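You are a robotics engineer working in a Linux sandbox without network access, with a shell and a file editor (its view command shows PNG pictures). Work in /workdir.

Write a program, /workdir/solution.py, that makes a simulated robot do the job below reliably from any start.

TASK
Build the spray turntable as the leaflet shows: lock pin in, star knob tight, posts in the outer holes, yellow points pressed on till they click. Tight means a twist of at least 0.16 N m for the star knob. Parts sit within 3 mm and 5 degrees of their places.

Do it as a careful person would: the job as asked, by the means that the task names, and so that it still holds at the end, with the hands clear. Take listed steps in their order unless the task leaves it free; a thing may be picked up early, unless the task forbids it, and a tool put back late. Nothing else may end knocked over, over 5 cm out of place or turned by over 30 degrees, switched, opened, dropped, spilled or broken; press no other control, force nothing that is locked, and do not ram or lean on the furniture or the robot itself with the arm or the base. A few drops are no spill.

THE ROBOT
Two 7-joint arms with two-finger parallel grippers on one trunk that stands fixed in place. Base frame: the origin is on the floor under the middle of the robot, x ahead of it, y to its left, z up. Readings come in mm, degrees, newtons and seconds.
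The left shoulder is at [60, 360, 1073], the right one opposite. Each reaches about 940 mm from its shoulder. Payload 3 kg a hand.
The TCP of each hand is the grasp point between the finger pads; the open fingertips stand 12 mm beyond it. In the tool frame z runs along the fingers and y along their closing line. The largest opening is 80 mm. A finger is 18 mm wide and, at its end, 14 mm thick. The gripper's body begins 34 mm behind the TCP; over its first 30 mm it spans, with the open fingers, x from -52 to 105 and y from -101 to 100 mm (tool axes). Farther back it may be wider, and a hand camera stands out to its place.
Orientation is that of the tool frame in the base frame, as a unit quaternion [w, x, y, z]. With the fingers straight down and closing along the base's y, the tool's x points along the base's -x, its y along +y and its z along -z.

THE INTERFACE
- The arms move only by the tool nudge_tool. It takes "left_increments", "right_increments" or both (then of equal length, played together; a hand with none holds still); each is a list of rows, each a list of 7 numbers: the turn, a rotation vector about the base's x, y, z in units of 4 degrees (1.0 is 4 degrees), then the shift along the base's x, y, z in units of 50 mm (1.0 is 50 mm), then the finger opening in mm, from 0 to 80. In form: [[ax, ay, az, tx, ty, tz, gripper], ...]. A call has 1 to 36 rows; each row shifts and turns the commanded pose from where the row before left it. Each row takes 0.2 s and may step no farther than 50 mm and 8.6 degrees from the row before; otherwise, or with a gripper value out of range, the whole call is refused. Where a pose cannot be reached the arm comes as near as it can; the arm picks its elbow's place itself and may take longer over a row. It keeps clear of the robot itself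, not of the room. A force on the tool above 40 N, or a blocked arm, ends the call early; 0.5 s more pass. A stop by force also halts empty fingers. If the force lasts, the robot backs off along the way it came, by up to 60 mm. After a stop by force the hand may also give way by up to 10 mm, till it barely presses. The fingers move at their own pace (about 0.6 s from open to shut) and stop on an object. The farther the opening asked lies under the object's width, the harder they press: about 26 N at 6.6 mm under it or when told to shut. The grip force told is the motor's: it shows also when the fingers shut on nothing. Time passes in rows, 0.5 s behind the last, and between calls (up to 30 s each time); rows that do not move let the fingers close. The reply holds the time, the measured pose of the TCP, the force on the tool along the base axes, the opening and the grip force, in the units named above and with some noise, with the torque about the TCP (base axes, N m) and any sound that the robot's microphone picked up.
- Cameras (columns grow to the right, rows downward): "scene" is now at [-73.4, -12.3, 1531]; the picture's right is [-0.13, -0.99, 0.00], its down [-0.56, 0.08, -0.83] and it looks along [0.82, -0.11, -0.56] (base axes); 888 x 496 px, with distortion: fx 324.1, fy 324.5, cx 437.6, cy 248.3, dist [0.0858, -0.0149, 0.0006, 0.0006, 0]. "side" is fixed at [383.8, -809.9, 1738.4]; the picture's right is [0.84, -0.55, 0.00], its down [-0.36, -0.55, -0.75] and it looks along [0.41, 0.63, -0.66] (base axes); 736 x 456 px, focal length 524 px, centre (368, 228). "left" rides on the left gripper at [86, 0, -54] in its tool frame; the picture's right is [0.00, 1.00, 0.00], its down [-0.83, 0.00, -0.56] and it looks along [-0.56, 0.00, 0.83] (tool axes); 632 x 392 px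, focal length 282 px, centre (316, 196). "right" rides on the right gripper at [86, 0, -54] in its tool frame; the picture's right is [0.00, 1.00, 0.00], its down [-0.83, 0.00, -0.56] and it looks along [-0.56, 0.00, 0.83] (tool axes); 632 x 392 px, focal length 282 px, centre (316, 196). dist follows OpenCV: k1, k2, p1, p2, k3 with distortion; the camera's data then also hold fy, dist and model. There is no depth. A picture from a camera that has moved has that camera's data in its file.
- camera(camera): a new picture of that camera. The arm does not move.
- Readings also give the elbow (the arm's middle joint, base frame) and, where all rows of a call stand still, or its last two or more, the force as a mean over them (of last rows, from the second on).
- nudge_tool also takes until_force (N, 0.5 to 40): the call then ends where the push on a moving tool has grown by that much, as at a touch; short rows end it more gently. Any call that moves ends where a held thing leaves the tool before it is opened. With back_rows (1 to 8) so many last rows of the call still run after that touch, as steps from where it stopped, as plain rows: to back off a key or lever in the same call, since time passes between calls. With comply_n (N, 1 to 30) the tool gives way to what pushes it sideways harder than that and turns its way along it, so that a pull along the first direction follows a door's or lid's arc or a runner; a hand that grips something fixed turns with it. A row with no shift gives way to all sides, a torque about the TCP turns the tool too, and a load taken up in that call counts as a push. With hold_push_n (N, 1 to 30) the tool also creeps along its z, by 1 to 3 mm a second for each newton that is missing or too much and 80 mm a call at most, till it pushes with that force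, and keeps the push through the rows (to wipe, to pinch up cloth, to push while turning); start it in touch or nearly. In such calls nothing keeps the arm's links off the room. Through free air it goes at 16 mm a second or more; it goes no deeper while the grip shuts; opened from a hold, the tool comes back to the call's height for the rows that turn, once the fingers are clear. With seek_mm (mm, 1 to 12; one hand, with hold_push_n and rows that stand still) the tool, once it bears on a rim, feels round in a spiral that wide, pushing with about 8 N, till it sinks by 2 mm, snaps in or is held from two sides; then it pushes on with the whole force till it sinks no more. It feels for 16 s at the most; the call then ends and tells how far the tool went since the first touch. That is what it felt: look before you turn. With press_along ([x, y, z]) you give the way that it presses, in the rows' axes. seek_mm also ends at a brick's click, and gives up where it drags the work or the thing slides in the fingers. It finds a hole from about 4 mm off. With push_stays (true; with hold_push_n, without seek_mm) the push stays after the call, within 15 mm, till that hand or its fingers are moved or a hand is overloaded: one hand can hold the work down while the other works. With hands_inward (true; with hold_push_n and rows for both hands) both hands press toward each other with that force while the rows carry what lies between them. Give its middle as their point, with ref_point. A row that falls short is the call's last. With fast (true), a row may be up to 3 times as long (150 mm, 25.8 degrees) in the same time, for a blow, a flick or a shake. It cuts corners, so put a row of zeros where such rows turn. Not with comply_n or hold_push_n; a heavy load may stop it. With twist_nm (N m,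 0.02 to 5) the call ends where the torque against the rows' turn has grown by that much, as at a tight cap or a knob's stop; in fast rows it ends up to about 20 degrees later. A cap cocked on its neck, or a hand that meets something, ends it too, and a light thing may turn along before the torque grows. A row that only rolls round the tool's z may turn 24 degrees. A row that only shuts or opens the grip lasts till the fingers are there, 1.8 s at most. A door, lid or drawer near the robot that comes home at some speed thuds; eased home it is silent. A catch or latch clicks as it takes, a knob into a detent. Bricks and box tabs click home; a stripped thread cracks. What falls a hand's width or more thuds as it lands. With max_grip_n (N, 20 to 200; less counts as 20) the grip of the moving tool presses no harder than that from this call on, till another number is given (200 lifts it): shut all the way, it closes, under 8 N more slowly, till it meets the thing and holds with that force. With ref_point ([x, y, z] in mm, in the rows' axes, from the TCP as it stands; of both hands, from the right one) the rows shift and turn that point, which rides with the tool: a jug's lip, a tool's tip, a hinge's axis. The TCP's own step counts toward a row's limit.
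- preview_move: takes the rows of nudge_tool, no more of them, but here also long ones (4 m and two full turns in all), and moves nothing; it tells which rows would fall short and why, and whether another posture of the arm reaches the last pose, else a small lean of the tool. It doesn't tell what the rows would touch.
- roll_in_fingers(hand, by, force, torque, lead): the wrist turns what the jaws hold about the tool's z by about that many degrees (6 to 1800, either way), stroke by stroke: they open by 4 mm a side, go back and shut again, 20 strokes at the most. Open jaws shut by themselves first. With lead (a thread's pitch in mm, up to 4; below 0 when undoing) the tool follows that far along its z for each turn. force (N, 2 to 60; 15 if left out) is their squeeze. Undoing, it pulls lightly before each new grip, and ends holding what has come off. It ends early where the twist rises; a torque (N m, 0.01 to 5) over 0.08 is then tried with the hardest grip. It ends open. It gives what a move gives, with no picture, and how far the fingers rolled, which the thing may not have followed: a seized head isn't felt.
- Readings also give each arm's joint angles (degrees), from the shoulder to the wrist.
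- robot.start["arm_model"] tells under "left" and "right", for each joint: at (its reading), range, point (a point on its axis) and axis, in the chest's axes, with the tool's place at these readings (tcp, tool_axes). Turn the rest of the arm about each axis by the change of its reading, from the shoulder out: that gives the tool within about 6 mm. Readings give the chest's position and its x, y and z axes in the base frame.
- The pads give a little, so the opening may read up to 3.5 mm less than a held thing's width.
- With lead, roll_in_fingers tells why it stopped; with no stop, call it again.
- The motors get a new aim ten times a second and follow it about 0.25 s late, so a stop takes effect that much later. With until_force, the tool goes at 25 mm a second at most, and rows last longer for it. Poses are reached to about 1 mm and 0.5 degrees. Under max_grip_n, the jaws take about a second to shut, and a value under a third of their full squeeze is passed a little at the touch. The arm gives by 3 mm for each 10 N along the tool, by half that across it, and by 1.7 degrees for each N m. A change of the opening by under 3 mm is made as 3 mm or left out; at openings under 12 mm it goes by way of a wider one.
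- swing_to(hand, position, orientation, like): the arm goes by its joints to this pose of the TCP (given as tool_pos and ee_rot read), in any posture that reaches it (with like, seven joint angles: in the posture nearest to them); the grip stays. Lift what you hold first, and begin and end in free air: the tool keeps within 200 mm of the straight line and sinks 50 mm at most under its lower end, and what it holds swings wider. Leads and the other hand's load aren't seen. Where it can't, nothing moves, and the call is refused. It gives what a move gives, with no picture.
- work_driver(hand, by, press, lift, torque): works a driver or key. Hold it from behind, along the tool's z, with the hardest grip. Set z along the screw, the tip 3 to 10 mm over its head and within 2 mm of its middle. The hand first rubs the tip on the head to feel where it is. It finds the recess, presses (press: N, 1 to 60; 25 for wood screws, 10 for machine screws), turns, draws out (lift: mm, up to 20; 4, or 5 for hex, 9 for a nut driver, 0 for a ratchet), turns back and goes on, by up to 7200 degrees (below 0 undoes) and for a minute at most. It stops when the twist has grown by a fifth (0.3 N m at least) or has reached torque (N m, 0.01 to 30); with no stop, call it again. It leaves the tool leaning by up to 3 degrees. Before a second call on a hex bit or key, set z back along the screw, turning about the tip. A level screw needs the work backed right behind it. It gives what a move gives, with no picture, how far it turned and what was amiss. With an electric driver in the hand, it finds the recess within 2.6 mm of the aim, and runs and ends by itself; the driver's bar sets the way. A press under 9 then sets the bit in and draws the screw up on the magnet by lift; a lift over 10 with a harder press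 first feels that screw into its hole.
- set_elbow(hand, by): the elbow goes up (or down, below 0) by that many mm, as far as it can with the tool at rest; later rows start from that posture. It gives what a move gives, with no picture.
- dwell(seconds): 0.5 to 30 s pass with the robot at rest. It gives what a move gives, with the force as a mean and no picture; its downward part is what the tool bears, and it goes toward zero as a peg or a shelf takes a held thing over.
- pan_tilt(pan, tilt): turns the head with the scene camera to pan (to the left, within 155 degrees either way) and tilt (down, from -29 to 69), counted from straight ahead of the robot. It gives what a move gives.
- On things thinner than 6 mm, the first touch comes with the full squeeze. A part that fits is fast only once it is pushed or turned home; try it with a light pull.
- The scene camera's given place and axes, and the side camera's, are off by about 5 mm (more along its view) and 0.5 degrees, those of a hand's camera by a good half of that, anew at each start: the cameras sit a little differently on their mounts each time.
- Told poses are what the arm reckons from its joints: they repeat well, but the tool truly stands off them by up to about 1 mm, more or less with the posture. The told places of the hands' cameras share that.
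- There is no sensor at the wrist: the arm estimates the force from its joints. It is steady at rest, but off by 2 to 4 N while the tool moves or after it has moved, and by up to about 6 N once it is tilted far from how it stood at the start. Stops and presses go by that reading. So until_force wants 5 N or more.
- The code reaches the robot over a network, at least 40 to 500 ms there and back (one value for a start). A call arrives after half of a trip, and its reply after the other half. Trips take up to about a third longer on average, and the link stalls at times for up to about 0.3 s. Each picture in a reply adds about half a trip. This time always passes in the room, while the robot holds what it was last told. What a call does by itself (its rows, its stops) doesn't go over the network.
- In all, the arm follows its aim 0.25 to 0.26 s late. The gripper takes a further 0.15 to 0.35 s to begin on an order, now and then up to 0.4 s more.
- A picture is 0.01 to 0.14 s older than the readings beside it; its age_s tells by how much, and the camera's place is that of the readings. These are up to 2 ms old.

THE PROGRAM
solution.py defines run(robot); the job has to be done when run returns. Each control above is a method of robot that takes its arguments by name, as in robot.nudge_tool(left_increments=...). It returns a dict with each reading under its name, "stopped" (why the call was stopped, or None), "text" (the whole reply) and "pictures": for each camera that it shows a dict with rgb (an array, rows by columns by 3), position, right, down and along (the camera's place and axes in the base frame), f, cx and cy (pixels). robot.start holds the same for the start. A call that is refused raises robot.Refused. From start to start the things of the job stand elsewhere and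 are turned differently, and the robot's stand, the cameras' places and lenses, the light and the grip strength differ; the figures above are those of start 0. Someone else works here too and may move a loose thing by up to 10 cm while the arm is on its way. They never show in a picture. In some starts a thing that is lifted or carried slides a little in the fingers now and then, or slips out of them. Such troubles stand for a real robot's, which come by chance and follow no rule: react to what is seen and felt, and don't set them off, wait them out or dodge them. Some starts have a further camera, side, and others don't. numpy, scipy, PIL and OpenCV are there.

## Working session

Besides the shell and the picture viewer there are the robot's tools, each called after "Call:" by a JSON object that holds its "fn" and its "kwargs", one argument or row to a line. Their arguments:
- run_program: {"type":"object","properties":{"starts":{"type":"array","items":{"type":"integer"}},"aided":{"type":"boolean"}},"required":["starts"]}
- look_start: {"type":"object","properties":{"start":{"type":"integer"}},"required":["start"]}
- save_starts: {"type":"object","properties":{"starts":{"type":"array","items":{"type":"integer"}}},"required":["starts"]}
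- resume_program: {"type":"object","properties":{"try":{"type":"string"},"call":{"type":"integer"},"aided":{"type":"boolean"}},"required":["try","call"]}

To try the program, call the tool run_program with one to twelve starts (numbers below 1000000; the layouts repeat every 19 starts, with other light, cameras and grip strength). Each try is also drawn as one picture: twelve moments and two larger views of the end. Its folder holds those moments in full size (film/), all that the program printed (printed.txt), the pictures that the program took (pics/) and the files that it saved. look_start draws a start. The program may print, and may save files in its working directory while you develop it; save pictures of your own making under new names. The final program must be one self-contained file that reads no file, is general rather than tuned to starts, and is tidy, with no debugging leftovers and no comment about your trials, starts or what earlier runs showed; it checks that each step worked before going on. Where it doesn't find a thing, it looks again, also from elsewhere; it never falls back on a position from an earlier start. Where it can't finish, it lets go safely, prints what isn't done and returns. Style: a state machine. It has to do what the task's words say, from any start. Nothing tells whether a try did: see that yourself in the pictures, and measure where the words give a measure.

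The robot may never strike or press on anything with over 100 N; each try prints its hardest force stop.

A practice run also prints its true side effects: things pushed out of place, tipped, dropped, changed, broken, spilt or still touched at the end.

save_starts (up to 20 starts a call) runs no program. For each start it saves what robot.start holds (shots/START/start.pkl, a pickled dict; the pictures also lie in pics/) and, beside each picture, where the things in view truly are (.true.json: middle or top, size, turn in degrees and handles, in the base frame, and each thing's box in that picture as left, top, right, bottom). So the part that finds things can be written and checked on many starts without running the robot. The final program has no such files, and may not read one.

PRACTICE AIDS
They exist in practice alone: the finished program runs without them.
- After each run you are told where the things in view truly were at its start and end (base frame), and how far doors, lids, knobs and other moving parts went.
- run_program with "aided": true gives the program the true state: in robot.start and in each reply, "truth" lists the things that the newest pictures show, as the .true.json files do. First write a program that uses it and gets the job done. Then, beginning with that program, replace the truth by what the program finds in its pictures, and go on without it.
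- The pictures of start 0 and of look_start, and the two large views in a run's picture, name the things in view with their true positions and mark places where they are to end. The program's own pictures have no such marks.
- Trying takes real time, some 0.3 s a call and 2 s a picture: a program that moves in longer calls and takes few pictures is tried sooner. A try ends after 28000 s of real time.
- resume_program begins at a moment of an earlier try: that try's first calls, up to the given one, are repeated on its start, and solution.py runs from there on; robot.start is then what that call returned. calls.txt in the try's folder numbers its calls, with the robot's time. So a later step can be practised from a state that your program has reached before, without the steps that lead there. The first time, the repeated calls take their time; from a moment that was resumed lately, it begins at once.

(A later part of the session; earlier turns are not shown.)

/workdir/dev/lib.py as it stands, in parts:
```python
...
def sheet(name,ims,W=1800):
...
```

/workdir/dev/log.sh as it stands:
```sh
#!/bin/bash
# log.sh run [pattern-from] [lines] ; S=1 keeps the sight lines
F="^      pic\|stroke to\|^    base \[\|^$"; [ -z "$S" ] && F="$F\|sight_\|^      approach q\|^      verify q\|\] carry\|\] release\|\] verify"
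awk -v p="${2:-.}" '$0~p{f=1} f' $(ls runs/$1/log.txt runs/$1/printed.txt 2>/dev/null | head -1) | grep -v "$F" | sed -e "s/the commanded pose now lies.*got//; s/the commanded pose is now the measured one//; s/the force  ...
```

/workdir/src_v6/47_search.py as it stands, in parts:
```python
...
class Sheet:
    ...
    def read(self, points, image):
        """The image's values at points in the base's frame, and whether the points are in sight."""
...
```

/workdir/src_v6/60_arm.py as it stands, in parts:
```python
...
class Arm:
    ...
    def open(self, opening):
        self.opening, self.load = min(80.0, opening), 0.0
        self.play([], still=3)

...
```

```bash
cd /workdir; sed -n 255,277p src/47_search.py; sed -n 1,345p src/70_job.py
```

```text
    def find(self, kind, count):
        """Up to count finds; they count as known from then on."""
        finds, unsure = [], []
        for free in (False, True):
            tried, most = [], 3 - len(finds)
            while len(finds) < count and len(tried) < most + len(finds):
                self.tint(kind)
                spots = (spot for spot in self.spots(kind) if all(gap(shift(*spot), old) > 15 for old in tried))
                spot = next(spots, None)
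                if spot is None:
                    break
                tried.append(shift(*spot))
                found = self.examine(kind, spot, free)
                (finds if found.score > self.SURE else unsure).append(found)
                if found.score > self.SURE:
                    self.accept(kind, found)
        for found in sorted(unsure, key=lambda find: -find.score):
            apart = all(not alike(kind, found.pose, other.pose, kind.width, 180) for other in finds)
            if len(finds) < count and found.score > self.LIKELY and apart:
                finds.append(found)
                self.accept(kind, found)
        return finds
# ----------------------------------------------------------------------------
# The job, as a state machine: each state is a method that returns the next one
# ----------------------------------------------------------------------------

class GiveUp(Exception):
    """The job cannot be finished."""


class Job:
    MOST_TRIES, MOST_KNOCKS, MOST_TROUBLES = 14, 4, 40
    SEEN = 0.28

    def __init__(self, robot):
        self.robot = robot
        self.arms = [Arm(robot, "left"), Arm(robot, "right")]
        self.workers = []  # the arms whose cameras have seen the base
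        self.parts, self.stands, self.steps = [], [], leaflet_steps(None)
        self.arm = self.base = None
        self.bench = None  # the base's pose at the start; the board and the leaflet are counted from it
        self.step = self.part = self.move = None
        self.held = None  # the held part's pose in the tool
        self.seat = self.goal = None  # as the hand's camera last showed them
        self.spot = None  # where trouble last arose
        self.grasps = []  # poses of the tool tried for this step
        self.surveys = self.inspections = self.troubles = self.knocks = self.presses = 0

    def run(self):
        state = self.find_base
        while state:
            try:
                state = state()
            except (Trouble, self.robot.Refused) as trouble:
                print(f"{state.__name__}: {trouble}")
                self.troubles += 1
                if self.troubles > self.MOST_TROUBLES + 3:
                    break
                state = self.finish if self.troubles > self.MOST_TROUBLES or not self.arm else self.recover
            except GiveUp as reason:
                print(f"giving up: {reason}")
                state = self.finish
        left = [step.name for step in self.steps if step.part is None]
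        print("not done: " + "; ".join(left) if left else "the turntable is built")

    # --- what is known of the bench ------------------------------------------

    def things(self, but=()):
        parts = [(part.kind.shape, part.pose) for part in self.parts if part not in but]
        return [(LEAFLET, self.bench)] + self.stands + parts

    def room(self, but=()):
        return Room(self.bench, self.things(but))

    def loose(self, kind):
        return [part for part in self.parts if part.kind is kind and part.host is None]

    def missing(self, kind):
        return sum(step.kind is kind and step.part is None for step in self.steps) - len(self.loose(kind))

    def mount(self, step, part, place):
        """Counts a step as done; place is its seat as seen together with the part."""
        turned = 0 if part.kind.is_round else yaw_of(inverse(place) @ part.pose)
        part.host, part.local, step.part = step.host.part, step.home @ turn(z=turned), part
        self.grasps, self.presses = [], 0
        print(f"done: {step.name}")

    def unmount(self, step):
        """Counts a step, and those that rest on it, as not done."""
        for undone in [other for other in self.steps if other.host is step and other.part] + [step]:
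            undone.part.local, undone.part.host, undone.part = undone.part.pose, None, None

    def is_screwed_on(self, part):
        return part is not None and part.kind is KNOB and any(step.threaded for step in self.steps)

    def sight_host(self, views, host, cargo=()):
        """The host's pose as these pictures show it, or None; its own turn is kept."""
        around = self.things([host, self.part]) + list(cargo)
        may_turn = host is not self.base and not host.kind.is_round
        spread, starts = (1, 1, 0.1, 0.01, 0.01, may_turn + 0.01), grid(rz=(-1.5, 0, 1.5) if may_turn else (0,))
        pose, share = refine(views, host.kind.shape, host.pose, spread, around, starts=starts)
        if share < self.SEEN or gap(pose, host.pose) > 8:
            return None
        if may_turn:
            host.local = host.local @ turn(z=wrap(yaw_of(pose) - yaw_of(host.pose)))
        return pose

    def sight_held(self, view):
        """Updates the held part's pose in the tool; False if it is not seen there.

        A small shift along the line of sight alone is put down to blur.
        """
        shape, pose, around = self.part.kind.shape, view.tool @ self.held, self.things([self.part])
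        found, share = refine([view], shape, pose, (0.5, 0.5, 0.5, 0.2, 1, 0.2), around, view.tool, (4,) + FINE)
        near, far = grid((-4, 0, 4), z=(-4, 0, 4), ry=(-8, 0, 8)), grid((-8, 0, 8), z=(-6, 0, 6), ry=range(-40, 41, 10))
        for starts, enough in ((near, 0.7), (far, 0.45)):
            if share < enough:
                slid = refine([view], shape, pose, (5, 0.5, 5, 0.5, 10, 0.5), around, view.tool, starts=starts)
                found, share = slid if slid[1] > max(1.15 * share, share + 0.08, 0.44) else (found, share)
        ray, moved = unit(view.tool[:3, 3] - view.pose[:3, 3]), carry(found - pose, inverse(self.held)[:3, 3])
        if np.linalg.norm(np.cross(moved, ray)) < 1.5 and abs(moved @ ray) < 4:
            found = shift(*-(moved @ ray) * ray) @ found
        if share > self.SEEN:
            self.held = inverse(view.tool) @ found
        return share > self.SEEN

    def pushed_base(self, views):
        """The base's pose if the pictures show that it has been pushed or turned, else None."""
        views = [view for view in views if view.inside(view.project(self.base.middle), 20)][-3:]
        built = [part for part in self.parts if part is self.base or part.host and part.kind is not PLATTER]
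        shape = merged([(part.kind.shape, part.pose) for part in built], self.base.pose, edges=True)
        around, pose = self.things(built), self.base.pose
        best = pose, refine(views, shape, pose, (0.3, 0.3, 0.3, 0.01, 0.01, 0.1), around, pose, FINE)[1]
        lost = best[1] < self.SEEN + 0.1
        far, askew = (range(-24, 25, 12), range(-30, 31, 5)) if lost else ((0,), (-4, 0, 4))
        for spread, starts in ((0.01, grid(far, far)), (4, grid(far[1:-1] or far, far[1:-1] or far, rz=askew))):
            found = refine(views, shape, pose, LEVEL[:5] + (spread,), around, pose, (12,) + WIDE, starts)
            best = found if found[1] > max(best[1] + 0.05, self.SEEN) else best
        return None if alike(BASE, best[0], pose, 2, 1.5) else best[0]

    def planner_in_hand(self):
        """A planner for the held part, with the grip as it is now."""
        grip = Grip(inverse(self.held), self.move.grip.width)
        return Planner([self.arm], self.room([self.part]), self.part.kind, [grip])

    # --- ways of the arms ----------------------------------------------------

    def park(self, arm):
        spot = arm.reach.shoulder + (330, 0.2 * arm.reach.shoulder[1], 240)
        pose = shift(*spot) @ leaning(heading(spot - arm.reach.shoulder), (0, 0))
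        if gap(arm.aim, pose) > 30 and self.base:
            arm.travel(self.room(), pose)
        elif gap(arm.aim, pose) > 30:
            arm.glide(raised(pose, max(arm.aim[2, 3] - pose[2, 3], 0)), 30.0)
        if arm.is_wound_up():
            arm.unwind()

    def look_at(self, arm, target, yaw, distance, opening=80):
        if arm.is_wound_up():
            self.park(arm)
        room = self.room()
        pose, _ = viewpoints(arm.reach, room, target, yaw, distance)
        arm.travel(room, pose, opening)
        arm.play([], still=1)
        return arm.look()

    def look_around(self, target, yaws, distance):
        """Pictures of a point from these yaws, counted from the bench's, by the arm that has it easiest."""
        self.use(min(self.workers, key=lambda arm: self.strain_of_look(arm, target, distance) - (arm is self.arm) / 2))
        return [self.look_at(self.arm, target, yaw_of(self.bench) + yaw, distance) for yaw in yaws]

    def strain_of_look(self, arm, target, distance):
        return viewpoints(arm.reach, self.room(), target, heading(target - arm.reach.shoulder), distance)[1]

    def use(self, arm):
        """Makes way for an arm."""
        if arm is not self.arm:
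            self.park(self.arms[1 - self.arms.index(arm)])
            self.arm = arm
        if arm.is_wound_up():
            self.park(arm)

    # --- states: finding -----------------------------------------------------

    def find_base(self):
        def pictures():
            yield self.robot.start["pictures"]
            for arm in self.arms:
                self.park(arm)
            for pan, tilt in itertools.product((0, -40, 40, -80, 80), (35, 55)):
                self.robot.pan_tilt(pan=pan, tilt=tilt)
                yield self.robot.camera(camera="scene")["pictures"]

        for some in pictures():
            pose = spot_base([View(picture) for picture in some.values()])
            if pose is not None:
                self.base, self.bench = Part(BASE, pose), pose
                self.parts, self.steps = [self.base], leaflet_steps(self.base)
                return self.find_cameras
        raise GiveUp("the blue base is nowhere in view")

    def find_cameras(self):
        """Finds how the hands' cameras sit and where exactly the base is; an arm that is too far off stays parked."""
        for arm, sway in itertools.product(self.arms[::-1], (0, 20, -20)):
            target = carry(self.base.pose, 25 * UP)
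            easiest = min(self.strain_of_look(other, target, 230) for other in self.arms)
            if arm.mount is not None or self.strain_of_look(arm, target, 230) > easiest + 2.5:
                continue
            self.use(arm)
            out = heading(target - arm.reach.shoulder) + sway
            plan = ((0, 320, 80), (65, 240, 80), (0, 230, 30), (-65, 240, 55))
            shots = [(self.look_at(arm, target, out + yaw, far, opening), arm.width) for yaw, far, opening in plan]
            mount, pose, share = calibrate(shots, self.base.pose)
            if share > self.SEEN + 0.05:
                seen_before = any(other.mount is not None for other in self.arms)
                self.base.local, arm.mount = blend(pose, self.base.pose, 0.5 * seen_before), mount
            elif (pose := spot_base([view for view, _ in shots])) is not None:
                self.base.local = pose
            self.bench = self.base.pose
        self.workers = [arm for arm in self.arms if arm.mount is not None]
        if not self.workers:
            raise GiveUp("the hands' cameras do not show the base")
        return self.survey

    def survey(self):
        """Looks for the loose parts: round the spot of the last trouble, and without one or often, all over."""
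        sway = (0, 25, -25, 45, -45)[self.surveys % 5]
        self.surveys += 1
        spot, self.spot, self.part = self.spot, None, None
        views = [] if spot is None else self.look_around(spot, (sway / 2 - 55, sway / 2, sway / 2 + 55), 250)
        for side in (1, -1) if spot is None or self.step.tries % 4 == 3 else ():
            spots = [(50, 320, -20), (-30, 310, 0), (0, 230, 25)] + [(0, 70, -30), (-40, 70, 40)] * (self.surveys > 1)
            for x, y, yaw in spots:
                views += self.look_around(carry(self.bench, (x, y * side, 10)), [yaw * side + sway], 280)
        if self.surveys > 1 and self.pushed_base(views) is not None:
            self.follow_base()
        self.recognise(views)
        lost = any(self.missing(kind) for kind in KINDS)
        return self.survey if lost and (spot is not None or self.surveys == 1) else self.choose

    def follow_base(self):
        """Looks whether the base has been pushed or turned on the board."""
        pose = self.pushed_base(self.look_around(self.base.middle, (-50, 0, 50), 270))
        self.base.local = self.base.pose if pose is None else pose
        return self.choose

    def recognise(self, views):
        """Brings the list of loose parts up to date."""
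        before = [part for part in self.parts if part is not self.base and part.host is None]
        search = Search(views, self.bench, self.things(before))
        for part in before:
            in_doubt = search.shows(part.middle) and not self.is_screwed_on(part)
            found = search.confirm(part.kind, part.pose) if in_doubt else Find(1.0, part.pose)
            if found:
                search.accept(part.kind, found)
                part.local = found.pose
            else:
                self.parts.remove(part)
        for kind in KINDS:
            for step in self.steps:
                if step.kind is kind and step.begun and step.part is None and step.host.part and self.missing(kind):
                    self.note(kind, search.at_seat(kind, step.final))
            self.note(kind, search.find(kind, self.missing(kind)))

    def note(self, kind, finds):
        for found in finds:
            self.parts.append(Part(kind, found.pose))
            stand = raised(found.pose, -kind.raised)
            if found.on_stand and all(gap(stand, other) > 15 for _, other in self.stands):
                self.stands.append((kind.stand, stand))
            if kind is ROLLER and self.surveys == 1:
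                self.stands.append((CHOCKS, shift(*found.pose[:2, 3], self.bench[2, 3])))

    def choose(self):
        """Takes the next step of the leaflet and plans a move for it; of like parts, one that fell goes first."""
        self.part = self.held = None
        self.step = first = next((step for step in self.steps if step.part is None), None)
        if first is None:
            return self.inspect
        first.tries, self.knocks = first.tries + 1, 0
        if first.tries > self.MOST_TRIES:
            raise GiveUp(f"{first.name} did not work in {self.MOST_TRIES} tries")
        steps = [step for step in self.steps if step.kind is first.kind and step.part is None]
        parts = self.loose(first.kind)
        planners = {part: Planner(self.workers, self.room([part]), part.kind, tried=self.grasps) for part in parts}
        for step, part in itertools.product(steps, parts):
            to_secure = step.kind in (KNOB, CONE) and not step.secured
            if not to_secure and step.holds(part.pose, 2.5):
                self.mount(step, part, step.final)
                return self.choose
            if to_secure and step.holds(part.pose, 11):
                seat = planners[part].seat(step, np.inf, part.pose)
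                self.step, self.part, self.move = step, part, planners[part].cheapest(seat, [seat])
                return self.approach if self.move.arm else self.survey
        fallen = [part for part in parts if self.has_fallen(part)]
        choices = [(fallen, steps), (parts, steps[:1]), (parts, steps[1:])]
        for (some, seats), limit in itertools.product(choices, (7, 14, 200)):
            for part in some if seats else ():
                move = planners[part].to_seat(part.pose, seats, limit)
                if move.arm:
                    self.step, self.part, self.move, limit = move.step or first, part, move, move.cost
            if self.part:
                return self.approach
        self.part = parts[first.tries % len(parts)] if parts else None
        return self.drag if parts else self.survey

    def has_fallen(self, part):
        upright = abs(part.pose[2, 2]) < 0.2 if part.kind is ROLLER else part.pose[2, 2] > 0.98
        return not upright or gap(part.pose, self.base.pose) < BASE_RADIUS + 60

    # --- states: bringing a part to its seat -----------------------------------

    def approach(self):
        """Looks at the part once more from just above it."""
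        arm, part, move = self.move.arm, self.part, self.move
        self.use(arm)
        part.local, self.seat = move.source, self.step.place
        tool, opening = part.pose @ move.grip.pose, move.grip.width + OPEN_BY
        if self.room([part]).lift(tool, hand_points(opening, 1, 2.5))[0] > 0:
            opening = move.grip.width + LET_GO_BY
        if move.step and part.kind is PLATTER:
            arm.travel(self.room(), raised(move.goal @ move.grip.pose, part.kind.lead + 10), opening)
            host = self.sight_host([arm.look()], self.base, [(part.kind.shape, part.pose)])
            self.seat = self.seat if host is None else host @ self.step.seat
        arm.travel(self.room(), raised(tool, LOOK_FROM), opening)
        views, around = [arm.look()], self.things([part])
        if self.is_screwed_on(part):
            pose, _ = refine(views, KNOB.shape, part.pose, (0.5, 0.5, 1, 0.01, 0.01, 9), around, starts=KNOB.doubts)
        elif merged(around).hides(views[0].pose[:3, 3], carry(part.pose, part.kind.shape.skin(0, 5))).mean() > 0.6:
            pose = part.pose
        else:
            pose, share = refine(views, part.kind.shape, part.pose, LEVEL, around, starts=grid((-3, 0, 3), (-3, 0, 3)))
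            if share < self.SEEN + (0.07 if self.step.tries < 3 else -0.03):
                raise Trouble(f"the {part.kind.name} is not where it was")
        part.local = pose
        return self.grasp

    def grasp(self):
        arm, part = self.arm, self.part
        tool = part.pose @ self.move.grip.pose
        self.grasps.append(tool)
        arm.settle(raised(tool, arm.aim[2, 3] - tool[2, 3]), 0.7)
        for force in (9, 12):
            if not arm.glide(raised(tool, 0.5), 4.0, until_force=force):
                break
        if arm.tool[2, 3] - tool[2, 3] > 3.5:
            raise Trouble("the fingers met something on the way down")
        arm.settle(raised(tool, max(arm.aim[2, 3] - tool[2, 3] - 0.5, 0)), 0.5)
        leeway, self.step.threaded = 3 * self.is_screwed_on(part), False
        arm.shut(self.move.grip.width, leeway)
        self.held = inverse(self.move.grip.pose)
        if part.kind in (KNOB, CONE) and self.step.holds(part.pose, 11):
            return self.tighten if part.kind is KNOB else self.click
        return self.carry

    def carry(self):
        arm, kind = self.arm, self.part.kind
        cargo = carry(self.held, kind.shape.skin(10, 6))
        arm.glide(raised(arm.aim, 12), 4.0)
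        arm.travel(self.room([self.part]), self.move.goal @ inverse(self.held), cargo=cargo)
        return self.align if self.move.step else self.set_down

    def align(self):
        """Sees the part in the fingers and its seat in one picture, and brings the one over the other."""
        arm, kind, step, move = self.arm, self.part.kind, self.step, self.move
        step.begun, view = True, arm.look()
        if not self.sight_held(view):
```

```bash
cd /workdir; cat src/50_room.py src/55_plan.py src/60_arm.py
```

```text
# ----------------------------------------------------------------------------
# Room to move: heights over the bench, the arms' reach, and ways between poses
# ----------------------------------------------------------------------------

BOARD_X, BOARD_Y = (-145, 215), (-430, 430)
LEAFLET = Shape().prism([(131, 0), (305, 0), (305, 314), (280, 314), (131, 60)], (-210, 210), turn(x=90))
OUT_OF_REACH = 50.0


class Room:
    """The height of the things on the bench, as a grid in the base's frame."""
    CELL = 1.5
    CORNER = np.array([-330.0, -660.0])
    COUNT = (500, 880)
    TO_GRID = np.diag([1 / CELL, 1 / CELL, 1, 1]) @ shift(*-CORNER)

    def __init__(self, bench, things, fenced=True):
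        self.bench = bench
        x, y = (self.CORNER[i] + self.CELL * np.arange(self.COUNT[i]) for i in (0, 1))
        self.cells = np.stack(np.broadcast_arrays(x[:, None], y, 0.0), -1)
        off_board = np.maximum(np.abs(y) - BOARD_Y[1] - 15, x[:, None] - BOARD_X[1] - 15)
        self.heights = np.where(off_board > 80, 160, np.maximum(0.4 * off_board, 0)).astype(np.float32)
        self.heights[(x < BOARD_X[0] - 30) | (not fenced)] = 0
        for shape, pose in things:
            for solid in Shape().add(shape, inverse(bench) @ pose, edges=False).solids:
                self._stack(*solid)
        self.grown = {0: self.heights}

    def _stack(self, normals, offsets, corners):
        low = np.maximum((corners.min(0)[:2] - self.CORNER) // self.CELL, 0).astype(int)
        high = np.maximum((corners.max(0)[:2] - self.CORNER) // self.CELL + 2, 0).astype(int)
        patch = np.s_[low[0]:high[0], low[1]:high[1]]
        feet = self.cells[patch]
        tops = spans(normals, offsets, feet.reshape(-1, 3), 2)[1]
        self.heights[patch] = np.fmax(self.heights[patch], tops.reshape(feet.shape[:2]))

    def grown_by(self, margin):
        if margin not in self.grown:
            self.grown[margin] = cv2.dilate(self.heights, np.ones((2 * round(margin / self.CELL) + 1,) * 2))
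        return self.grown[margin]

    def over(self, points, margin=0):
        """How far points of the robot's frame lie over the highest thing within the margin."""
        x, y, z = carry(self.TO_GRID @ inverse(self.bench), points).T
        i, j = (np.clip(np.round(v).astype(int), 0, count - 1) for v, count in zip((x, y), self.COUNT))
        return z - self.grown_by(margin)[i, j]

    def lift(self, poses, points, margin=0):
        """How far each pose has to rise for the points to be clear; below 0 where they are."""
        local = np.float32(self.TO_GRID @ inverse(self.bench) @ np.reshape(poses, (-1, 4, 4)))
        points, lifts = np.float32(np.c_[points, np.ones(len(points))].T), [np.zeros(0)]
        for first in range(0, len(local), 100):
            x, y, z = (local[first:first + 100, axis] @ points for axis in range(3))
            under = cv2.remap(self.grown_by(margin), y, x, cv2.INTER_NEAREST, borderMode=cv2.BORDER_REPLICATE)
            lifts.append((under - z).max(1))
        return np.concatenate(lifts)


class Reach:
    """How hard it is for an arm to hold its tool at poses, from a model of its wrist."""
    TOOL_LENGTH, WRIST_OFFSET = 207.0, 88.0
    MOST_LEAN = 75

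    def __init__(self, model, chest):
        self.shoulder = chest + model["point"][0]
        self.roll_range = model["range"][6]
        self.roll_sense = math.copysign(1, np.dot(model["axis"][6], model["tool_axes"][2]))

    def wrist(self, poses, room):
        """The last joint's angle, the place of the wrist, and how far that has to rise to be clear."""
        x, z = poses[:, :3, 0], poses[:, :3, 2]
        flange = poses[:, :3, 3] - self.TOOL_LENGTH * z
        back = self.shoulder - flange
        back = unit(back - z * (back * z).sum(1, keepdims=True))
        angle = self.roll_sense * np.degrees(np.arctan2((np.cross(back, x) * z).sum(1), (back * x).sum(1)))
        middle, place = np.mean(self.roll_range), flange + self.WRIST_OFFSET * back
        depth = 85 + 60 * np.abs(np.cross(back, z)[:, 2])
        return wrap(angle - middle) + middle, place, depth - room.over(place, 60)

    def strain(self, poses, room, farthest=708):
        poses = np.reshape(poses, (-1, 4, 4))
        roll, wrist, lift = self.wrist(poses, room)
        stretch = np.linalg.norm(wrist - self.shoulder, axis=1)
        spare = np.minimum(roll - self.roll_range[0], self.roll_range[1] - roll)
        lean = np.degrees(np.arccos(np.clip(-poses[:, 2, 2], -1, 1)))
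        beyond = np.max([stretch - farthest, 235 - stretch, 14 - spare, lean - self.MOST_LEAN, lift - 0.1], axis=0)
        cost = (np.maximum(stretch - 660, 0) / 30) ** 2 + (np.maximum(310 - stretch, 0) / 40) ** 2
        cost += (np.maximum(50 - spare, 0) / 30) ** 2 + (roll / 200) ** 2 + (lean / 20) ** 2 + lean / 40
        return cost + (beyond > 0) * (OUT_OF_REACH + beyond)


def leaning(yaw, lean):
    """The tool turned by yaw and then leant by a level rotation vector."""
    return turn(lean[0], lean[1]) @ turn(z=yaw) @ DOWN


def yaw_and_lean(tool):
    axis = np.cross(-UP, tool[:3, 2])
    lean = unit(axis) * math.degrees(math.atan2(np.linalg.norm(axis), -tool[2, 2]))
    return yaw_of(turn(*-lean) @ tool @ DOWN), lean


def route(room, reach, start, end, points):
    """Poses that lead from above start to above end, with the points clear of the room."""
    (yaw, lean), (end_yaw, end_lean) = yaw_and_lean(start), yaw_and_lean(end)
    a, b = start[:3, 3], end[:3, 3]
    inward = unit((reach.shoulder - (a + b) / 2) * (1, 1, 0))
    short_way = wrap(end_yaw - yaw)
    options = []
    for swing, bow in itertools.product((short_way, short_way - math.copysign(360, short_way)), (0, 70, 150, -70)):
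        length = max(np.linalg.norm(b - a) + 2 * abs(bow), 3 * abs(swing), 3 * np.linalg.norm(end_lean - lean))
        t = np.linspace(0, 1, int(length / 12) + 2)
        poses = np.array([leaning(yaw + s * swing, lean + s * (end_lean - lean)) for s in t])
        poses[:, :3, 3] = a + t[:, None] * (b - a) + np.sin(math.pi * t)[:, None] * bow * inward
        z = poses[:, 2, 3] + np.maximum(room.lift(poses, points, 4.5), reach.wrist(poses, room)[2]).clip(0)
        z = (z - 0.8 * length * np.abs(t - t[:, None])).max(1)
        poses[:, 2, 3] = np.minimum(np.maximum.accumulate(z), np.maximum.accumulate(z[::-1])[::-1])
        off_table = BOARD_X[0] + 50 - carry(inverse(room.bench), poses[:, :3, 3])[:, 0].min()
        cost = reach.strain(poses, room).max() + length / 200 + z.max() / 60 + max(off_table, 0) / 10
        options.append((cost, poses))
    return min(options, key=lambda option: option[0])[1]


def viewpoints(reach, room, target, yaw, distance):
    """The easiest pose from which the hand's camera sees a point past the fingers, and its cost."""
    out = heading(target - reach.shoulder)
    poses, costs = [], []
    for swing, lean, farther in itertools.product((0, 25, -25, 50, -50), range(-20, 41, 10), (0, 40, 80)):
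        tool = leaning(yaw + swing, lean * toward(out - 90))
        seen = carry(CAMERA, (distance + farther) * unit([0, -0.15, 1]))
        tool[:3, 3] = target - tool[:3, :3] @ seen
        poses.append(tool)
        costs.append(abs(swing) / 20 + farther / 40)
    costs = np.array(costs) + reach.strain(poses, room)
    low = np.array(poses)[:, 2, 3] < room.bench[2, 3] + 150
    costs += OUT_OF_REACH * (low | (room.lift(poses, hand_points(80, 20, 20)) > 0))
    return poses[costs.argmin()], costs.min()
# ----------------------------------------------------------------------------
# Choosing a grasp that suits both where a part lies and where it has to go
# ----------------------------------------------------------------------------

OPEN_BY, LET_GO_BY = 14, 8
LOOK_FROM = 45.0
STROKE = 60


@dataclass(eq=False)
class Grip:
    """The tool's pose in the part's frame, the width between the fingers, and what it lacks in firmness."""
    pose: np.ndarray
    width: float
    cost: float = 0.0


@dataclass
class Move:
    """The part goes from source to goal: the seat of a step or, with no step, a spot on the board."""
    cost: float
    arm: "Arm" = None
    grip: Grip = None
    source: np.ndarray = None
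    goal: np.ndarray = None
    step: Step = None


@dataclass
class Station:
    """For each arm and grip, what it costs to have the part at a place, and which of its like poses it then has."""
    costs: np.ndarray
    poses: np.ndarray
    step: Step = None


@functools.lru_cache(maxsize=None)
def grips_of(kind):
    grips = []
    for hold in kind.holds:
        hand = hand_points(hold.width + LET_GO_BY, 0.5, 3)
        line, length = np.linspace(*hold.line, 60), math.dist(*hold.line)
        for tilt, back in itertools.product(hold.tilts, (0, 3, 5.5, 8)):
            pose = hold.frame @ turn(y=tilt) @ DOWN @ shift(z=-back)
            x, _, z = carry(inverse(pose), line).T
            firm, slight = (np.mean((np.abs(x) < 8) & (-5 < z) & (z < tip)) * length for tip in (6.6, 10.5))
            if slight > 1 and not kind.shape.contains(carry(pose, hand)).any():
                weakness = 1 - min(1, firm / min(8, 0.9 * length))
                grips.append(Grip(pose, hold.width, hold.cost + back / 4 + abs(tilt) / 100 + 9 * weakness ** 2))
    return grips


def crowding(room, tools, width, spare):
    """What it costs to have the hand at these poses, opened by spare more than a width; infinite if it has no room."""
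    costs = 8 * tools[:, 2, 1] ** 2
    checks = [(finger_points(width, 0.5), np.inf), (hand_points(width + LET_GO_BY, 0.5, 2.5), np.inf),
              (hand_points(width + spare, 1.5, 5), 1.5), (hand_points(width + spare, 3, 10), 0.5)]
    for points, penalty in checks:
        fitting = np.flatnonzero(np.isfinite(costs))
        costs[fitting[room.lift(tools[fitting], points) > 0]] += penalty
    return costs


def free_places(room, kind, rests):
    """Poses in which a part could lie on bare spots of the board, to either side of the base."""
    reach = np.abs(kind.shape.corners() - kind.middle)[:, 1:].max() + 25
    skin = kind.shape.skin(6, 6)
    yaws = (90,) if kind is ROLLER else range(0, 360, 45)  # a roller must not roll to the table's edge
    for side in (1, -1):
        spots = room.bench @ np.array([shift(x, y * side) for x in range(-105, 121, 15) for y in range(125, 401, 15)])
        spots, bare = spots[room.over(spots[:, :3, 3], reach) > -1], []
        for x, y in ((-20, 230), (-80, 150), (20, 320)):
            apart = [spot for spot in spots if all(gap(spot, other) > 60 for other in bare)]
            bare += sorted(apart, key=lambda spot: gap(spot, room.bench @ shift(x, y * side)))[:1]
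        for spot, rest in itertools.product(bare, rests):
            for yaw in (0,) if abs(rest[2, 2]) > 0.99 and kind.is_round else yaws:
                place = spot @ turn(z=yaw) @ shift(*-carry(rest, kind.middle)[:2]) @ rest
                if room.lift(raised(place, 10), skin, 4.5)[0] < 0.5:
                    yield place


class Planner:
    """Plans for one part, which is left out of the room. Poses of the tool near those that were tried cost more."""
    DETOUR, OUT_OF_TURN = 8.0, 3.0

    def __init__(self, arms, room, kind, grips=None, tried=()):
        self.arms, self.room, self.kind, self.tried = arms, room, kind, tried
        self.grips = grips or grips_of(kind)
        self.frames = np.array([grip.pose for grip in self.grips])
        self.widths = np.array([grip.width for grip in self.grips])
        self.own = np.array([[grip.cost for grip in self.grips]] * len(arms))

    def station(self, place, budget, spare=OPEN_BY, rise=LOOK_FROM, drops=(0,), strokes=(0,)):
        """The hand has to be able to rise from the place, to let go by one of the drops above it, and to turn."""
        spins, budget = np.array(self.kind.spins), np.minimum(budget, OUT_OF_REACH) + 0 * self.own
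        poses, drops = np.concatenate([raised(place, drop) @ spins for drop in drops]), np.repeat(drops, len(spins))
        _, slope, down = np.einsum("pi,gij->jgp", poses[:, 2, :3], self.frames[:, :3, :3])
        g, p = np.nonzero((down < -0.2) & (np.abs(slope) < 0.4) & (budget.max(0) > 0)[:, None])
        worst = np.zeros((len(self.arms), len(g)))
        for stroke in strokes:
            tools = poses[p] @ turn(z=stroke) @ self.frames[g]
            risen = tools + (rise - drops[p])[:, None, None] * (shift(z=1) - SAME)
            costs = np.array([np.maximum(arm.reach.strain(tools, self.room), arm.reach.strain(risen, self.room, 713))
                              for arm in self.arms]) + 2 * drops[p] / max(self.kind.drop, 1)
            for tool in self.tried:
                misses = np.abs(tools - tool)
                costs += 3 * ((misses[:, :3, :3].max((1, 2)) < 0.4) & (misses[:, :3, 3].max(1) < 4))
            for width in set(self.widths):
                some = (np.maximum(costs, worst) < budget[:, g]).any(0) & (self.widths[g] == width)
                costs[:, some] += crowding(self.room, tools[some], width, spare)
            worst = np.maximum(worst, costs)
        table = np.full((*self.own.shape, len(poses)), np.inf)
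        table[:, g, p] = np.where(worst < budget[:, g], worst, np.inf)
        return Station(table.min(2), poses[table.argmin(2)])

    def seat(self, step, budget, place=None, extra=0.0):
        kind = self.kind
        station = self.station(step.place if place is None else place, budget - extra, LET_GO_BY, kind.lead + 15,
                               np.linspace(0, kind.drop, 7 if kind.drop else 1),
                               (0, -STROKE / 2, -STROKE) if kind is KNOB else (0,))
        return Station(station.costs + extra, station.poses, step)

    def cheapest(self, source, ends):
        costs = np.array([self.own + source.costs + end.costs for end in ends])
        end, *best = np.unravel_index(costs.argmin(), costs.shape)
        if np.isinf(costs.min()):
            return Move(np.inf)
        return Move(costs.min(), self.arms[best[0]], self.grips[best[1]], source.poses[tuple(best)],
                    ends[end].poses[tuple(best)], ends[end].step)

    def to_seat(self, pose, steps, limit):
        """The first move of the cheapest way to one of the seats, by up to three stops on the board."""
        def seats(budget):
            return [self.seat(step, budget, extra=self.OUT_OF_TURN * i) for i, step in enumerate(steps)]

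        source = self.station(pose, limit - self.own)
        direct = self.cheapest(source, seats(limit - self.own - source.costs))
        left = min(limit, direct.cost) - self.DETOUR - (self.own + source.costs).min()
        if left < 2:
            return direct
        rests = [rest for lean, rest in zip(self.kind.leans, self.kind.rests)
                 if lean == self.kind.leans[0] or 60 < lean < min(lean_of(pose) + 5, 110)]
        stops = [self.station(place, left - self.own) for place in free_places(self.room, self.kind, rests)]
        last = ends = seats(left - self.own)
        for _ in range(3):
            onward = self.own + np.min([end.costs for end in ends], axis=0)
            ends = last + [Station(at.costs + self.DETOUR + (at.costs + onward).min(), at.poses) for at in stops]
        best = min(direct, self.cheapest(source, ends), key=lambda move: move.cost)
        return best if best.cost < limit else Move(np.inf)

    def drag(self, pose):
        """A way to draw a hemmed-in part into the open under the shut fingers: the arm and the tool's two ends."""
        room, kind = self.room, self.kind
        skin = carry(pose, kind.shape.skin(0, 2))
        top = skin[skin[:, 2] > skin[:, 2].max() - 0.8].mean(0)
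        crowd = cv2.GaussianBlur(np.minimum(room.heights, 60), (0, 0), 16)
        hand, options = hand_points(0, 1.5, 5), []
        for angle in range(0, 360, 30):
            way = [shift(*toward(angle) * length) for length in (0, 10, 20, 30, 40)]
            blocked = np.maximum(room.lift(way[1:], skin[::7]) - 2, 0).sum() / 4
            end = (carry(inverse(room.bench) @ way[-1], top)[:2] - room.CORNER) / room.CELL
            cost = blocked + crowd[tuple(np.clip(end, 0, np.array(room.COUNT) - 1).astype(int))] / 2
            options.append((cost + 30 * (1 - on_board(carry(inverse(room.bench) @ way[-1], top))), way))
        leans = [(0, 0)] + [lean * toward(a) for lean in (20, 40) for a in range(0, 360, 45)]
        tools = np.array([leaning(yaw, lean) for yaw in range(0, 360, 30) for lean in leans])
        tips = (tools[:, :3, :3] @ hand_points(0, 0, 0).T)
        lowest = tips[:, 2] < tips[:, 2].min(1, keepdims=True) + 0.5
        tools[:, :3, 3] = top - (tips * lowest[:, None]).sum(2) / lowest.sum(1, keepdims=True)
        best = (OUT_OF_REACH, None, None, None)
        for (cost, way), arm in itertools.product(sorted(options, key=lambda option: option[0])[:4], self.arms):
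            costs = cost + np.max([arm.reach.strain(step @ tools, room) for step in way[::4]], axis=0)
            for i in np.argsort(costs):
                if costs[i] < best[0] and room.lift(np.array(way) @ tools[i], hand).max() < 0:
                    best = (costs[i], arm, tools[i], way[-1] @ tools[i])
        return best[1:]
# ----------------------------------------------------------------------------
# An arm
# ----------------------------------------------------------------------------

class Trouble(Exception):
    """Something did not work; the text says what was seen or felt."""


def between(start, end, step, degrees=8.0):
    """The poses after start on the straight way to end."""
    length, angle = np.linalg.norm(end[:3, 3] - start[:3, 3]), np.linalg.norm(rotation_between(start, end))
    count = math.ceil(max(length / step, angle / degrees, 1e-6))
    return [blend(start, end, (i + 1) / count) for i in range(count)]


class Arm:
    def __init__(self, robot, name):
        self.robot, self.name, self.readings = robot, name, robot.start
        self.reach = Reach(robot.start["arm_model"][name], np.array(robot.start["chest position"], float))
        self.aim = self.tool
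        self.opening = min(80.0, self.width)
        self.mount = None
        self.load = 0.0  # the width of what is held
        self.sounds = ""  # what was heard since the fingers last shut

    def reading(self, key):
        return np.array(self.readings[f"{self.name}_{key}"], float)

    @property
    def tool(self):
        pose = shift(*self.reading("tool_pos"))
        pose[:3, :3] = Rotation.from_quat(np.roll(self.reading("ee_rot"), -1)).as_matrix()
        return pose

    @property
    def width(self):
        return float(self.reading("width"))

    def play(self, poses, still=0, **options):
        """Runs through the poses; returns why it stopped early, or None. Unasked stops are trouble."""
        poses = [self.aim, *poses]
        poses += poses[-1:] * still
        for first in range(0, len(poses) - 1, 36):
            some = poses[first:first + 37]
            rows = [np.r_[rotation_between(a, b) / 4, (b - a)[:3, 3] / 50, self.opening].tolist()
                    for a, b in zip(some, some[1:])]
            self.readings = self.robot.nudge_tool(**{f"{self.name}_increments": rows}, **options)
            stop = self.readings["stopped"]
            self.sounds += "".join(line for line in self.readings["text"].splitlines() if line.startswith("heard"))
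            self.aim = self.tool if stop or "hold_push_n" in options else some[-1]
            if self.load and (self.width < self.load - 6 or "left the tool" in (stop or "")):
                self.load = 0.0
                raise Trouble("the part has left the fingers")
            if stop and not options:
                raise Trouble(stop)
            if stop:
                return stop
        return None

    def glide(self, pose, step=15.0, still=0, **options):
        return self.play(between(self.aim, pose, step), still, **options)

    def settle(self, pose, tolerance=0.35):
        """Goes to a pose and takes out what the arm lags behind it."""
        self.glide(pose, still=1)
        for _ in range(4):
            miss, angle = pose[:3, 3] - self.tool[:3, 3], rotation_between(self.tool, pose)
            if np.linalg.norm(miss * (1, 1, 0.6)) < tolerance and np.linalg.norm(angle) < 0.6:
                return
            if np.linalg.norm(miss) > 20 or np.linalg.norm(angle) > 7:
                break
            self.aim = blend(pose, self.tool, 0.6 if np.linalg.norm(miss) < 3 else 1.0)
            self.play([pose], still=1)
        if np.linalg.norm(pose[:3, 3] - self.tool[:3, 3]) > 2:
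            self.aim = self.tool
            raise Trouble(f"the {self.name} arm did not reach its pose")

    def travel(self, room, end, opening=None, cargo=np.zeros((0, 3))):
        """Rises, and crosses to the lowest clear pose at or above the end."""
        openings = {round(self.width / 4) * 4, round((opening or self.width) / 4) * 4}
        points = np.vstack([hand_points(width, 8, 10) for width in openings] + [cargo])
        way = route(room, self.reach, self.aim, end, points)
        self.glide(way[0], 12.0)
        self.opening = self.opening if opening is None else opening
        way = list(way[:-1:2]) + [way[-1]]
        landing = [b[2, 3] < min(a[2, 3] - 8, way[-1][2, 3] + 50) for a, b in zip(way, way[1:])]
        self.play([pose for a, b, slowly in zip(way, way[1:], landing)
                   for pose in between(a, b, 13.0 if slowly else 36.0, 8.4)], still=1)
        if np.linalg.norm((self.tool - self.aim)[:3, 3]) > 4:
            self.settle(way[-1], 2.0)

    def lower(self, level, force):
        """Goes straight down to a height of the tool, or to a touch."""
        return self.glide(raised(self.aim, level - self.aim[2, 3]), 1.6, until_force=force)

    def seek(self, width):
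        """Presses down and feels round for a way in."""
        self.play([], still=3, hold_push_n=10, seek_mm=width, press_along=[0, 0, -1])

    def is_wound_up(self):
        return np.abs(self.reading("joint angles")[[0, 2, 4]]).max() > 115

    def unwind(self):
        """Takes the middle posture for the pose that the tool has; this needs free air."""
        self.readings = self.robot.swing_to(hand=self.name, position=self.reading("tool_pos").tolist(),
                                            orientation=self.reading("ee_rot").tolist(), like=[0, 0, 0, 90, 0, 90, 0])
        self.aim = self.tool

    def open(self, opening):
        self.opening, self.load = min(80.0, opening), 0.0
        self.play([], still=3)

    def shut(self, expected, leeway=0.0):
        """Grips; it is trouble if the fingers stop far from the expected width."""
        self.opening, self.sounds = 0.0, ""
        self.play([], still=4)
        if not expected - 4 - leeway < self.width < expected + 2.5 + leeway:
            raise Trouble(f"the fingers stopped at {self.width:.1f} mm, not at {expected:.0f}")
        self.load = self.width

    def look(self):
        view = View(self.robot.camera(camera=self.name)["pictures"][self.name], self.mount)
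        view.tool = view.told @ inverse(CAMERA)
        view.blind.add(fingers_shape(self.width - 1, tips=10), inverse(view.pose) @ view.tool, edges=False)
        return view
```

```bash
cd /workdir; dev/log.sh 024_start67 "post 2" 70 | cut -c1-220; ls runs/024_start67/pics | tail -120 | head -40 | tr '\n' ' '; cat dev/t14.py; cat dev/lib.py
```

```text
[471 t854 c0.2] choose == post 2 in its outer hole: right cost 0.0 grip [ 0. 0. 29.] yaw -0 lean 0 -> yaw 30 lean 0
[474 t858 c0.2] approach 
[481 t868 c0.0] grasp w 20.1 gf 35 q [ -3. 9. -2. 118. 0. 54. -5.]
[487 t878 c0.2] align inhand [-0.13 0.01 -0.22 -0.03 -0.34 -0. ] seat [ 0.37 -0.02 -0.03]
[489 t881 c0.1] insert inhand [-0.15 -0.02 -0.25 -0.04 -0.59 -0. ] seat [ 0.37 -0.02 -0.03] at [ 0.57 0.78 -0.81] q [20. 19. 16. 94. -6. 68. 7.]
done: post 2 in its outer hole
[493 t885 c0.2] choose == post 3 in its outer hole: right cost 0.0 grip [ 0. 0. 29.] yaw -0 lean 0 -> yaw 15 lean 0
[496 t892 c0.2] approach 
[501 t900 c0.0] grasp w 20.1 gf 35 q [ -2. -0. -3. 129. 0. 51. -6.]
[506 t906 c0.2] align inhand [-0.25 0.05 -0.4 -0.05 -0.47 -0. ] seat [ 0.63 -0.18 -0.01]
[508 t909 c0.1] insert inhand [-0.27 0.02 -0.44 -0.05 -0.83 -0. ] seat [ 0.63 -0.18 -0.01] at [ 0.36 0.1 -0.23] q [ 5. 1. 4. 116. -0. 62. -6.]
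 #509 [] ['heard: thud, thud'] [606.5, -268.0, 1070.4] [0.0, 0.2, 0.7]
verify: the post is not seen to be home
[513 t916 c0.0] recover 
 pushed_base q0.52 d [0.21 0.12 0.01] r [-0. 0. -0.1]
 pushed_base q0.51 d [ 0.35 0.4 -0. ] r [-0. 0. -0.]
 pushed_base q0.55 d [ 0.65 0.24 -0. ] r [-0. 0. -0.29]
[525 t928 c2.1] survey 
 post [ 102.91 -124.82 10. ] lean 90 
 point [ 82.19 -242.21 17. ] lean 0 
 SEARCH post 0.58; point 0.80 missing []
[525 t928 c0.2] choose == post 3 in its outer hole: right cost 0.5 grip [ 0. 0. 29.] yaw -0 lean 0 -> yaw 15 lean 0
[528 t934 c0.1] approach 
[537 t946 c0.0] grasp w 20.1 gf 35 q [ -2. -9. -4. 140. -1. 50. -6.]
[543 t952 c0.2] align inhand [-0.12 0.09 -0.2 -0.04 -0.22 -0. ] seat [-0.02 0.29 -0.03]
[545 t956 c0.1] insert inhand [-0.1 0.05 -0.17 -0.04 0. 0. ] seat [-0.02 0.29 -0.03] at [ 0.31 0.3 -0.79] q [ 6. 1. 4. 117. 0. 62. -6.]
done: post 3 in its outer hole
[549 t960 c0.1] choose 
no grasp suits the post as it lies
[549 t960 c0.1] drag 
 pushed_base q0.50 d [-0.08 0.21 0.05] r [-0. -0. -0.19]
 pushed_base q0.48 d [-0.55 0.47 0. ] r [-0. -0. -0.]
 pushed_base q0.52 d [ 0.18 0.24 -0. ] r [ 0. -0. -0.33]
[561 t972 c1.5] survey 
 post [ 102.3 -124.23 10. ] lean 90 
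 SEARCH post 0.57 missing []
[561 t972 c0.1] choose 
no grasp suits the post as it lies
[561 t972 c0.1] drag 
 pushed_base q0.48 d [ 0.14 -0.19 -0.21] r [ 0. -0. -0.13]
 pushed_base q0.43 d [ 0.16 -0.49 -0. ] r [-0. -0. -0.]
 pushed_base q0.52 d [ 0.45 -0.39 -0. ] r [-0. -0. -0.35]
[573 t987 c1.2] survey 
 post [ 102.39 -124.68 10. ] lean 90 
 SEARCH post 0.60 missing []
[573 t987 c0.1] choose 
no grasp suits the post as it lies
[573 t987 c0.1] drag 
 pushed_base q0.53 d [ 0.18 -0.06 0.22] r [ 0. 0. -0.06]
 pushed_base q0.53 d [ 0.3 -0.09 0. ] r [ 0. 0. -0.]
 pushed_base q0.52 d [ 0.47 -0.01 0. ] r [-0. 0. -0.1]
[629 t1054 c4.7] survey 
 post [ 102.27 -124.43 10. ] lean 90 
 SEARCH post 0.59 missing []
[629 t1054 c0.1] choose 
no grasp suits the post as it lies
[629 t1054 c0.1] drag 
 pushed_base q0.50 d [-0.02 0.09 0.08] r [-0. -0. -0.19]
 pushed_base q0.47 d [-0.36 0.29 -0. ] r [-0. -0. -0.]
 pushed_base q0.51 d [ 0.19 0.07 -0. ] r [-0. -0. -0.32]
[641 t1069 c1.7] survey 
 post [ 102.59 -124.54 10. ] lean 90 
 SEARCH post 0.59 missing []
[641 t1069 c0.1] choose 
no grasp suits the post as it lies
[641 t1069 c0.1] drag 
 pushed_base q0.48 d [-0.03 0.16 0.04] r [-0. -0. -0.05]
 pushed_base q0.47 d [-0.05 0.21 -0. ] r [-0. -0. -0.]
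 pushed_base q0.50 d [ 0.24 0.11 -0. ] r [-0. -0. -0.36]
[653 t1084 c1.4] survey 
660_left.json 660_left.png 664_left.json 664_left.png 670_right.json 670_right.png 674_right.json 674_right.png 678_right.json 678_right.png 682_right.json 682_right.png 687_right.json 687_right.png 691_right.json 691_right.png 695_right.json 695_right.png 699_right.json 699_right.png 703_right.json 703_right.png 707_right.json 707_right.png 711_right.json 711_right.png 715_right.json 715_right.png 719_right.json 719_right.png 723_right.json 723_right.png 727_right.json 727_right.png 732_right.json 732_right.png 736_right.json 736_right.png 742_left.json 742_left.png exec(open('/workdir/dev/lib.py').read())
# t14.py RUN:n ... : whole pictures with all known parts drawn in
ims=[]; K={k.name:k for k in KINDS+(BASE,)}
for a in sys.argv[1:]:
    R,n=a.split(':'); fs=sorted(glob.glob(f'/workdir/runs/{R}/v*.pkl'),key=lambda f:abs(int(f.split('/v')[-1][:-4])-int(n)))
    v,d=loadv(fs[0]); it=[(K[k].shape,p) for k,p in d['parts'] if k==d['kind'] or d['kind'] is None and k!='base']
    if d['held'] is not None: it=[(K[d['kind']].shape,v.tool@d['held'])]
    v.rgb=255*(v.rgb/255)**0.75
    ims.append(cv2.resize(overlay(v,it,sc=2,crop=False)[0:600,180:1080],(750,500),interpolation=cv2.INTER_AREA))
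sheet('a',ims,W=1500)
import pickle,sys,glob,json,time,os
for f in sorted(glob.glob('/workdir/src/*.py')): exec(compile(open(f).read(),f,'exec'))
np.set_printoptions(precision=2,suppress=True,linewidth=170)
def overlay(view, items, sc=4, pad=15, rot=True, crop=True, colours=None):
    im=cv2.resize(view.rgb[:,:,::-1].astype(np.uint8),None,fx=sc,fy=sc,interpolation=cv2.INTER_CUBIC)
    allp=[np.zeros((0,2))]
    for i,(shape,pose) in enumerate(items):
        _,px,_=visible_edges(view,shape,inverse(view.pose)@pose,limit=5000)
        allp.append(px)
        for p in px[::1 if sc>2 else 2]:
            q=np.round((p+0.5)*sc-0.5).astype(int); im[q[1],q[0]:q[0]+(2 if sc>2 else 1)]=colours[i] if colours else (0,255,0)
    allp=np.vstack(allp)
    if len(allp) and crop:
        lo=(np.maximum(allp.min(0)-pad,0)*sc).astype(int); hi=((allp.max(0)+pad)*sc).astype(int)
        im=im[lo[1]:hi[1],lo[0]:hi[0]]
    return np.ascontiguousarray(im[::-1,::-1]) if rot else im
def sheet(name,ims,W=1800):
    rows=[];cur=[];w=0
    for i in ims:
        if i.shape[1]>W: i=i[:,:W]
        if w+i.shape[1]>W and cur: rows.append(cur);cur=[];w=0
        cur.append(i);w+=i.shape[1]
    rows.append(cur);out=[]
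    for r in rows:
        H=max(i.shape[0] for i in r); m=np.hstack([np.pad(i,((0,H-i.shape[0]),(0,0),(0,0))) for i in r]); out.append(m)
    W=max(m.shape[1] for m in out)
    cv2.imwrite(f'/workdir/pics/{name}.png',np.vstack([np.pad(m,((0,0),(0,W-m.shape[1]),(0,0))) for m in out]))
LAYOUT={1:(605,-35),4:(605,-35),0:(755,-85),5:(755,-85),8:(755,-85),11:(755,-35),13:(755,-35),6:(705,-85),15:(705,-85),18:(705,-85),12:(705,-35),7:(655,-85),17:(655,-85),16:(655,15),3:(605,15),9:(605,-85),10:(605,-135),14:(605,-135)}
def true_base(start):
    k=start%19
    return shift(296.8,-558.3,976)@turn(z=-45) if k==2 else shift(*LAYOUT[k],976)
def true_parts(B):
    L=[(ROLLER,shift(-80,y,14)@turn(y=90)) for y in (211,269,327,385)]
    L+=[(BUSHING,shift(-10,385)),(PLATTER,shift(125,315)),(PIN,shift(-10,200,1)),(LONG_ARM,shift(50,-395)),(SHORT_ARM,shift(15,-335)),(WASHER,shift(-10,327,7)),(KNOB,shift(-10,262)@turn(z=90))]
    L+=[(POST,shift(-85+56*i,-275,1)) for i in range(4)]+[(CONE,shift(-85+56*i,-212)) for i in range(4)]
    return [(k,B@p) for k,p in L]
def loadv(f):
    d=pickle.load(open(f,'rb')); p=dict(d['pic']); p['rgb']=cv2.imdecode(p['rgb'],1); v=View(p,d['mount']); v.tool=v.told@inverse(CAMERA)
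    v.blind.add(fingers_shape(d['width']-1,tips=10),inverse(v.pose)@v.tool,edges=False); return v,d
def show(v,sc=1): return cv2.resize(np.ascontiguousarray(v.rgb[::-1,::-1,::-1]).astype(np.uint8),None,fx=sc,fy=sc,interpolation=cv2.INTER_CUBIC)
```

```bash
cd /workdir; ls runs/024_start67/pics | grep png | awk -F_ '$1>=460 && $1<=550' | tr '\n' ' '; echo; sed -n '495,515p' runs/024_start67/calls.txt | cut -c1-220; python3 - <<'E'
exec(open('/workdir/dev/lib.py').read())
fs=sorted(glob.glob('/workdir/runs/024_start67/pics/*.png'))
fs=[f for f in fs if 488<=int(f.split('/')[-1][:3])<=526]
ims=[]
for f in fs:
    im=cv2.imread(f)[::-1,::-1].copy(); cv2.putText(im,f.split('/')[-1],(5,20),0,0.7,(0,0,255),2); ims.append(im)
sheet('a',ims,W=1900)
E
```

```text
485_right.png 489_right.png 494_right.png 498_right.png 501_right.png 512_right.png 520_right.png 525_right.png 528_right.png 539_right.png 543_right.png 547_right.png 550_right.png 
495 892.1 s nudge_tool
496 892.1 s camera
497 893.2 s nudge_tool
498 894.2 s nudge_tool
499 897.1 s nudge_tool
500 898.1 s nudge_tool
501 899.9 s nudge_tool
502 901.0 s nudge_tool
503 902.0 s nudge_tool
504 904.2 s nudge_tool
505 904.3 s camera
506 905.5 s nudge_tool
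507 909.0 s nudge_tool
508 909.1 s camera
509 910.6 s nudge_tool
510 911.8 s nudge_tool
511 913.1 s nudge_tool
512 913.2 s camera
513 915.5 s nudge_tool
514 916.4 s nudge_tool
515 919.3 s nudge_tool
```

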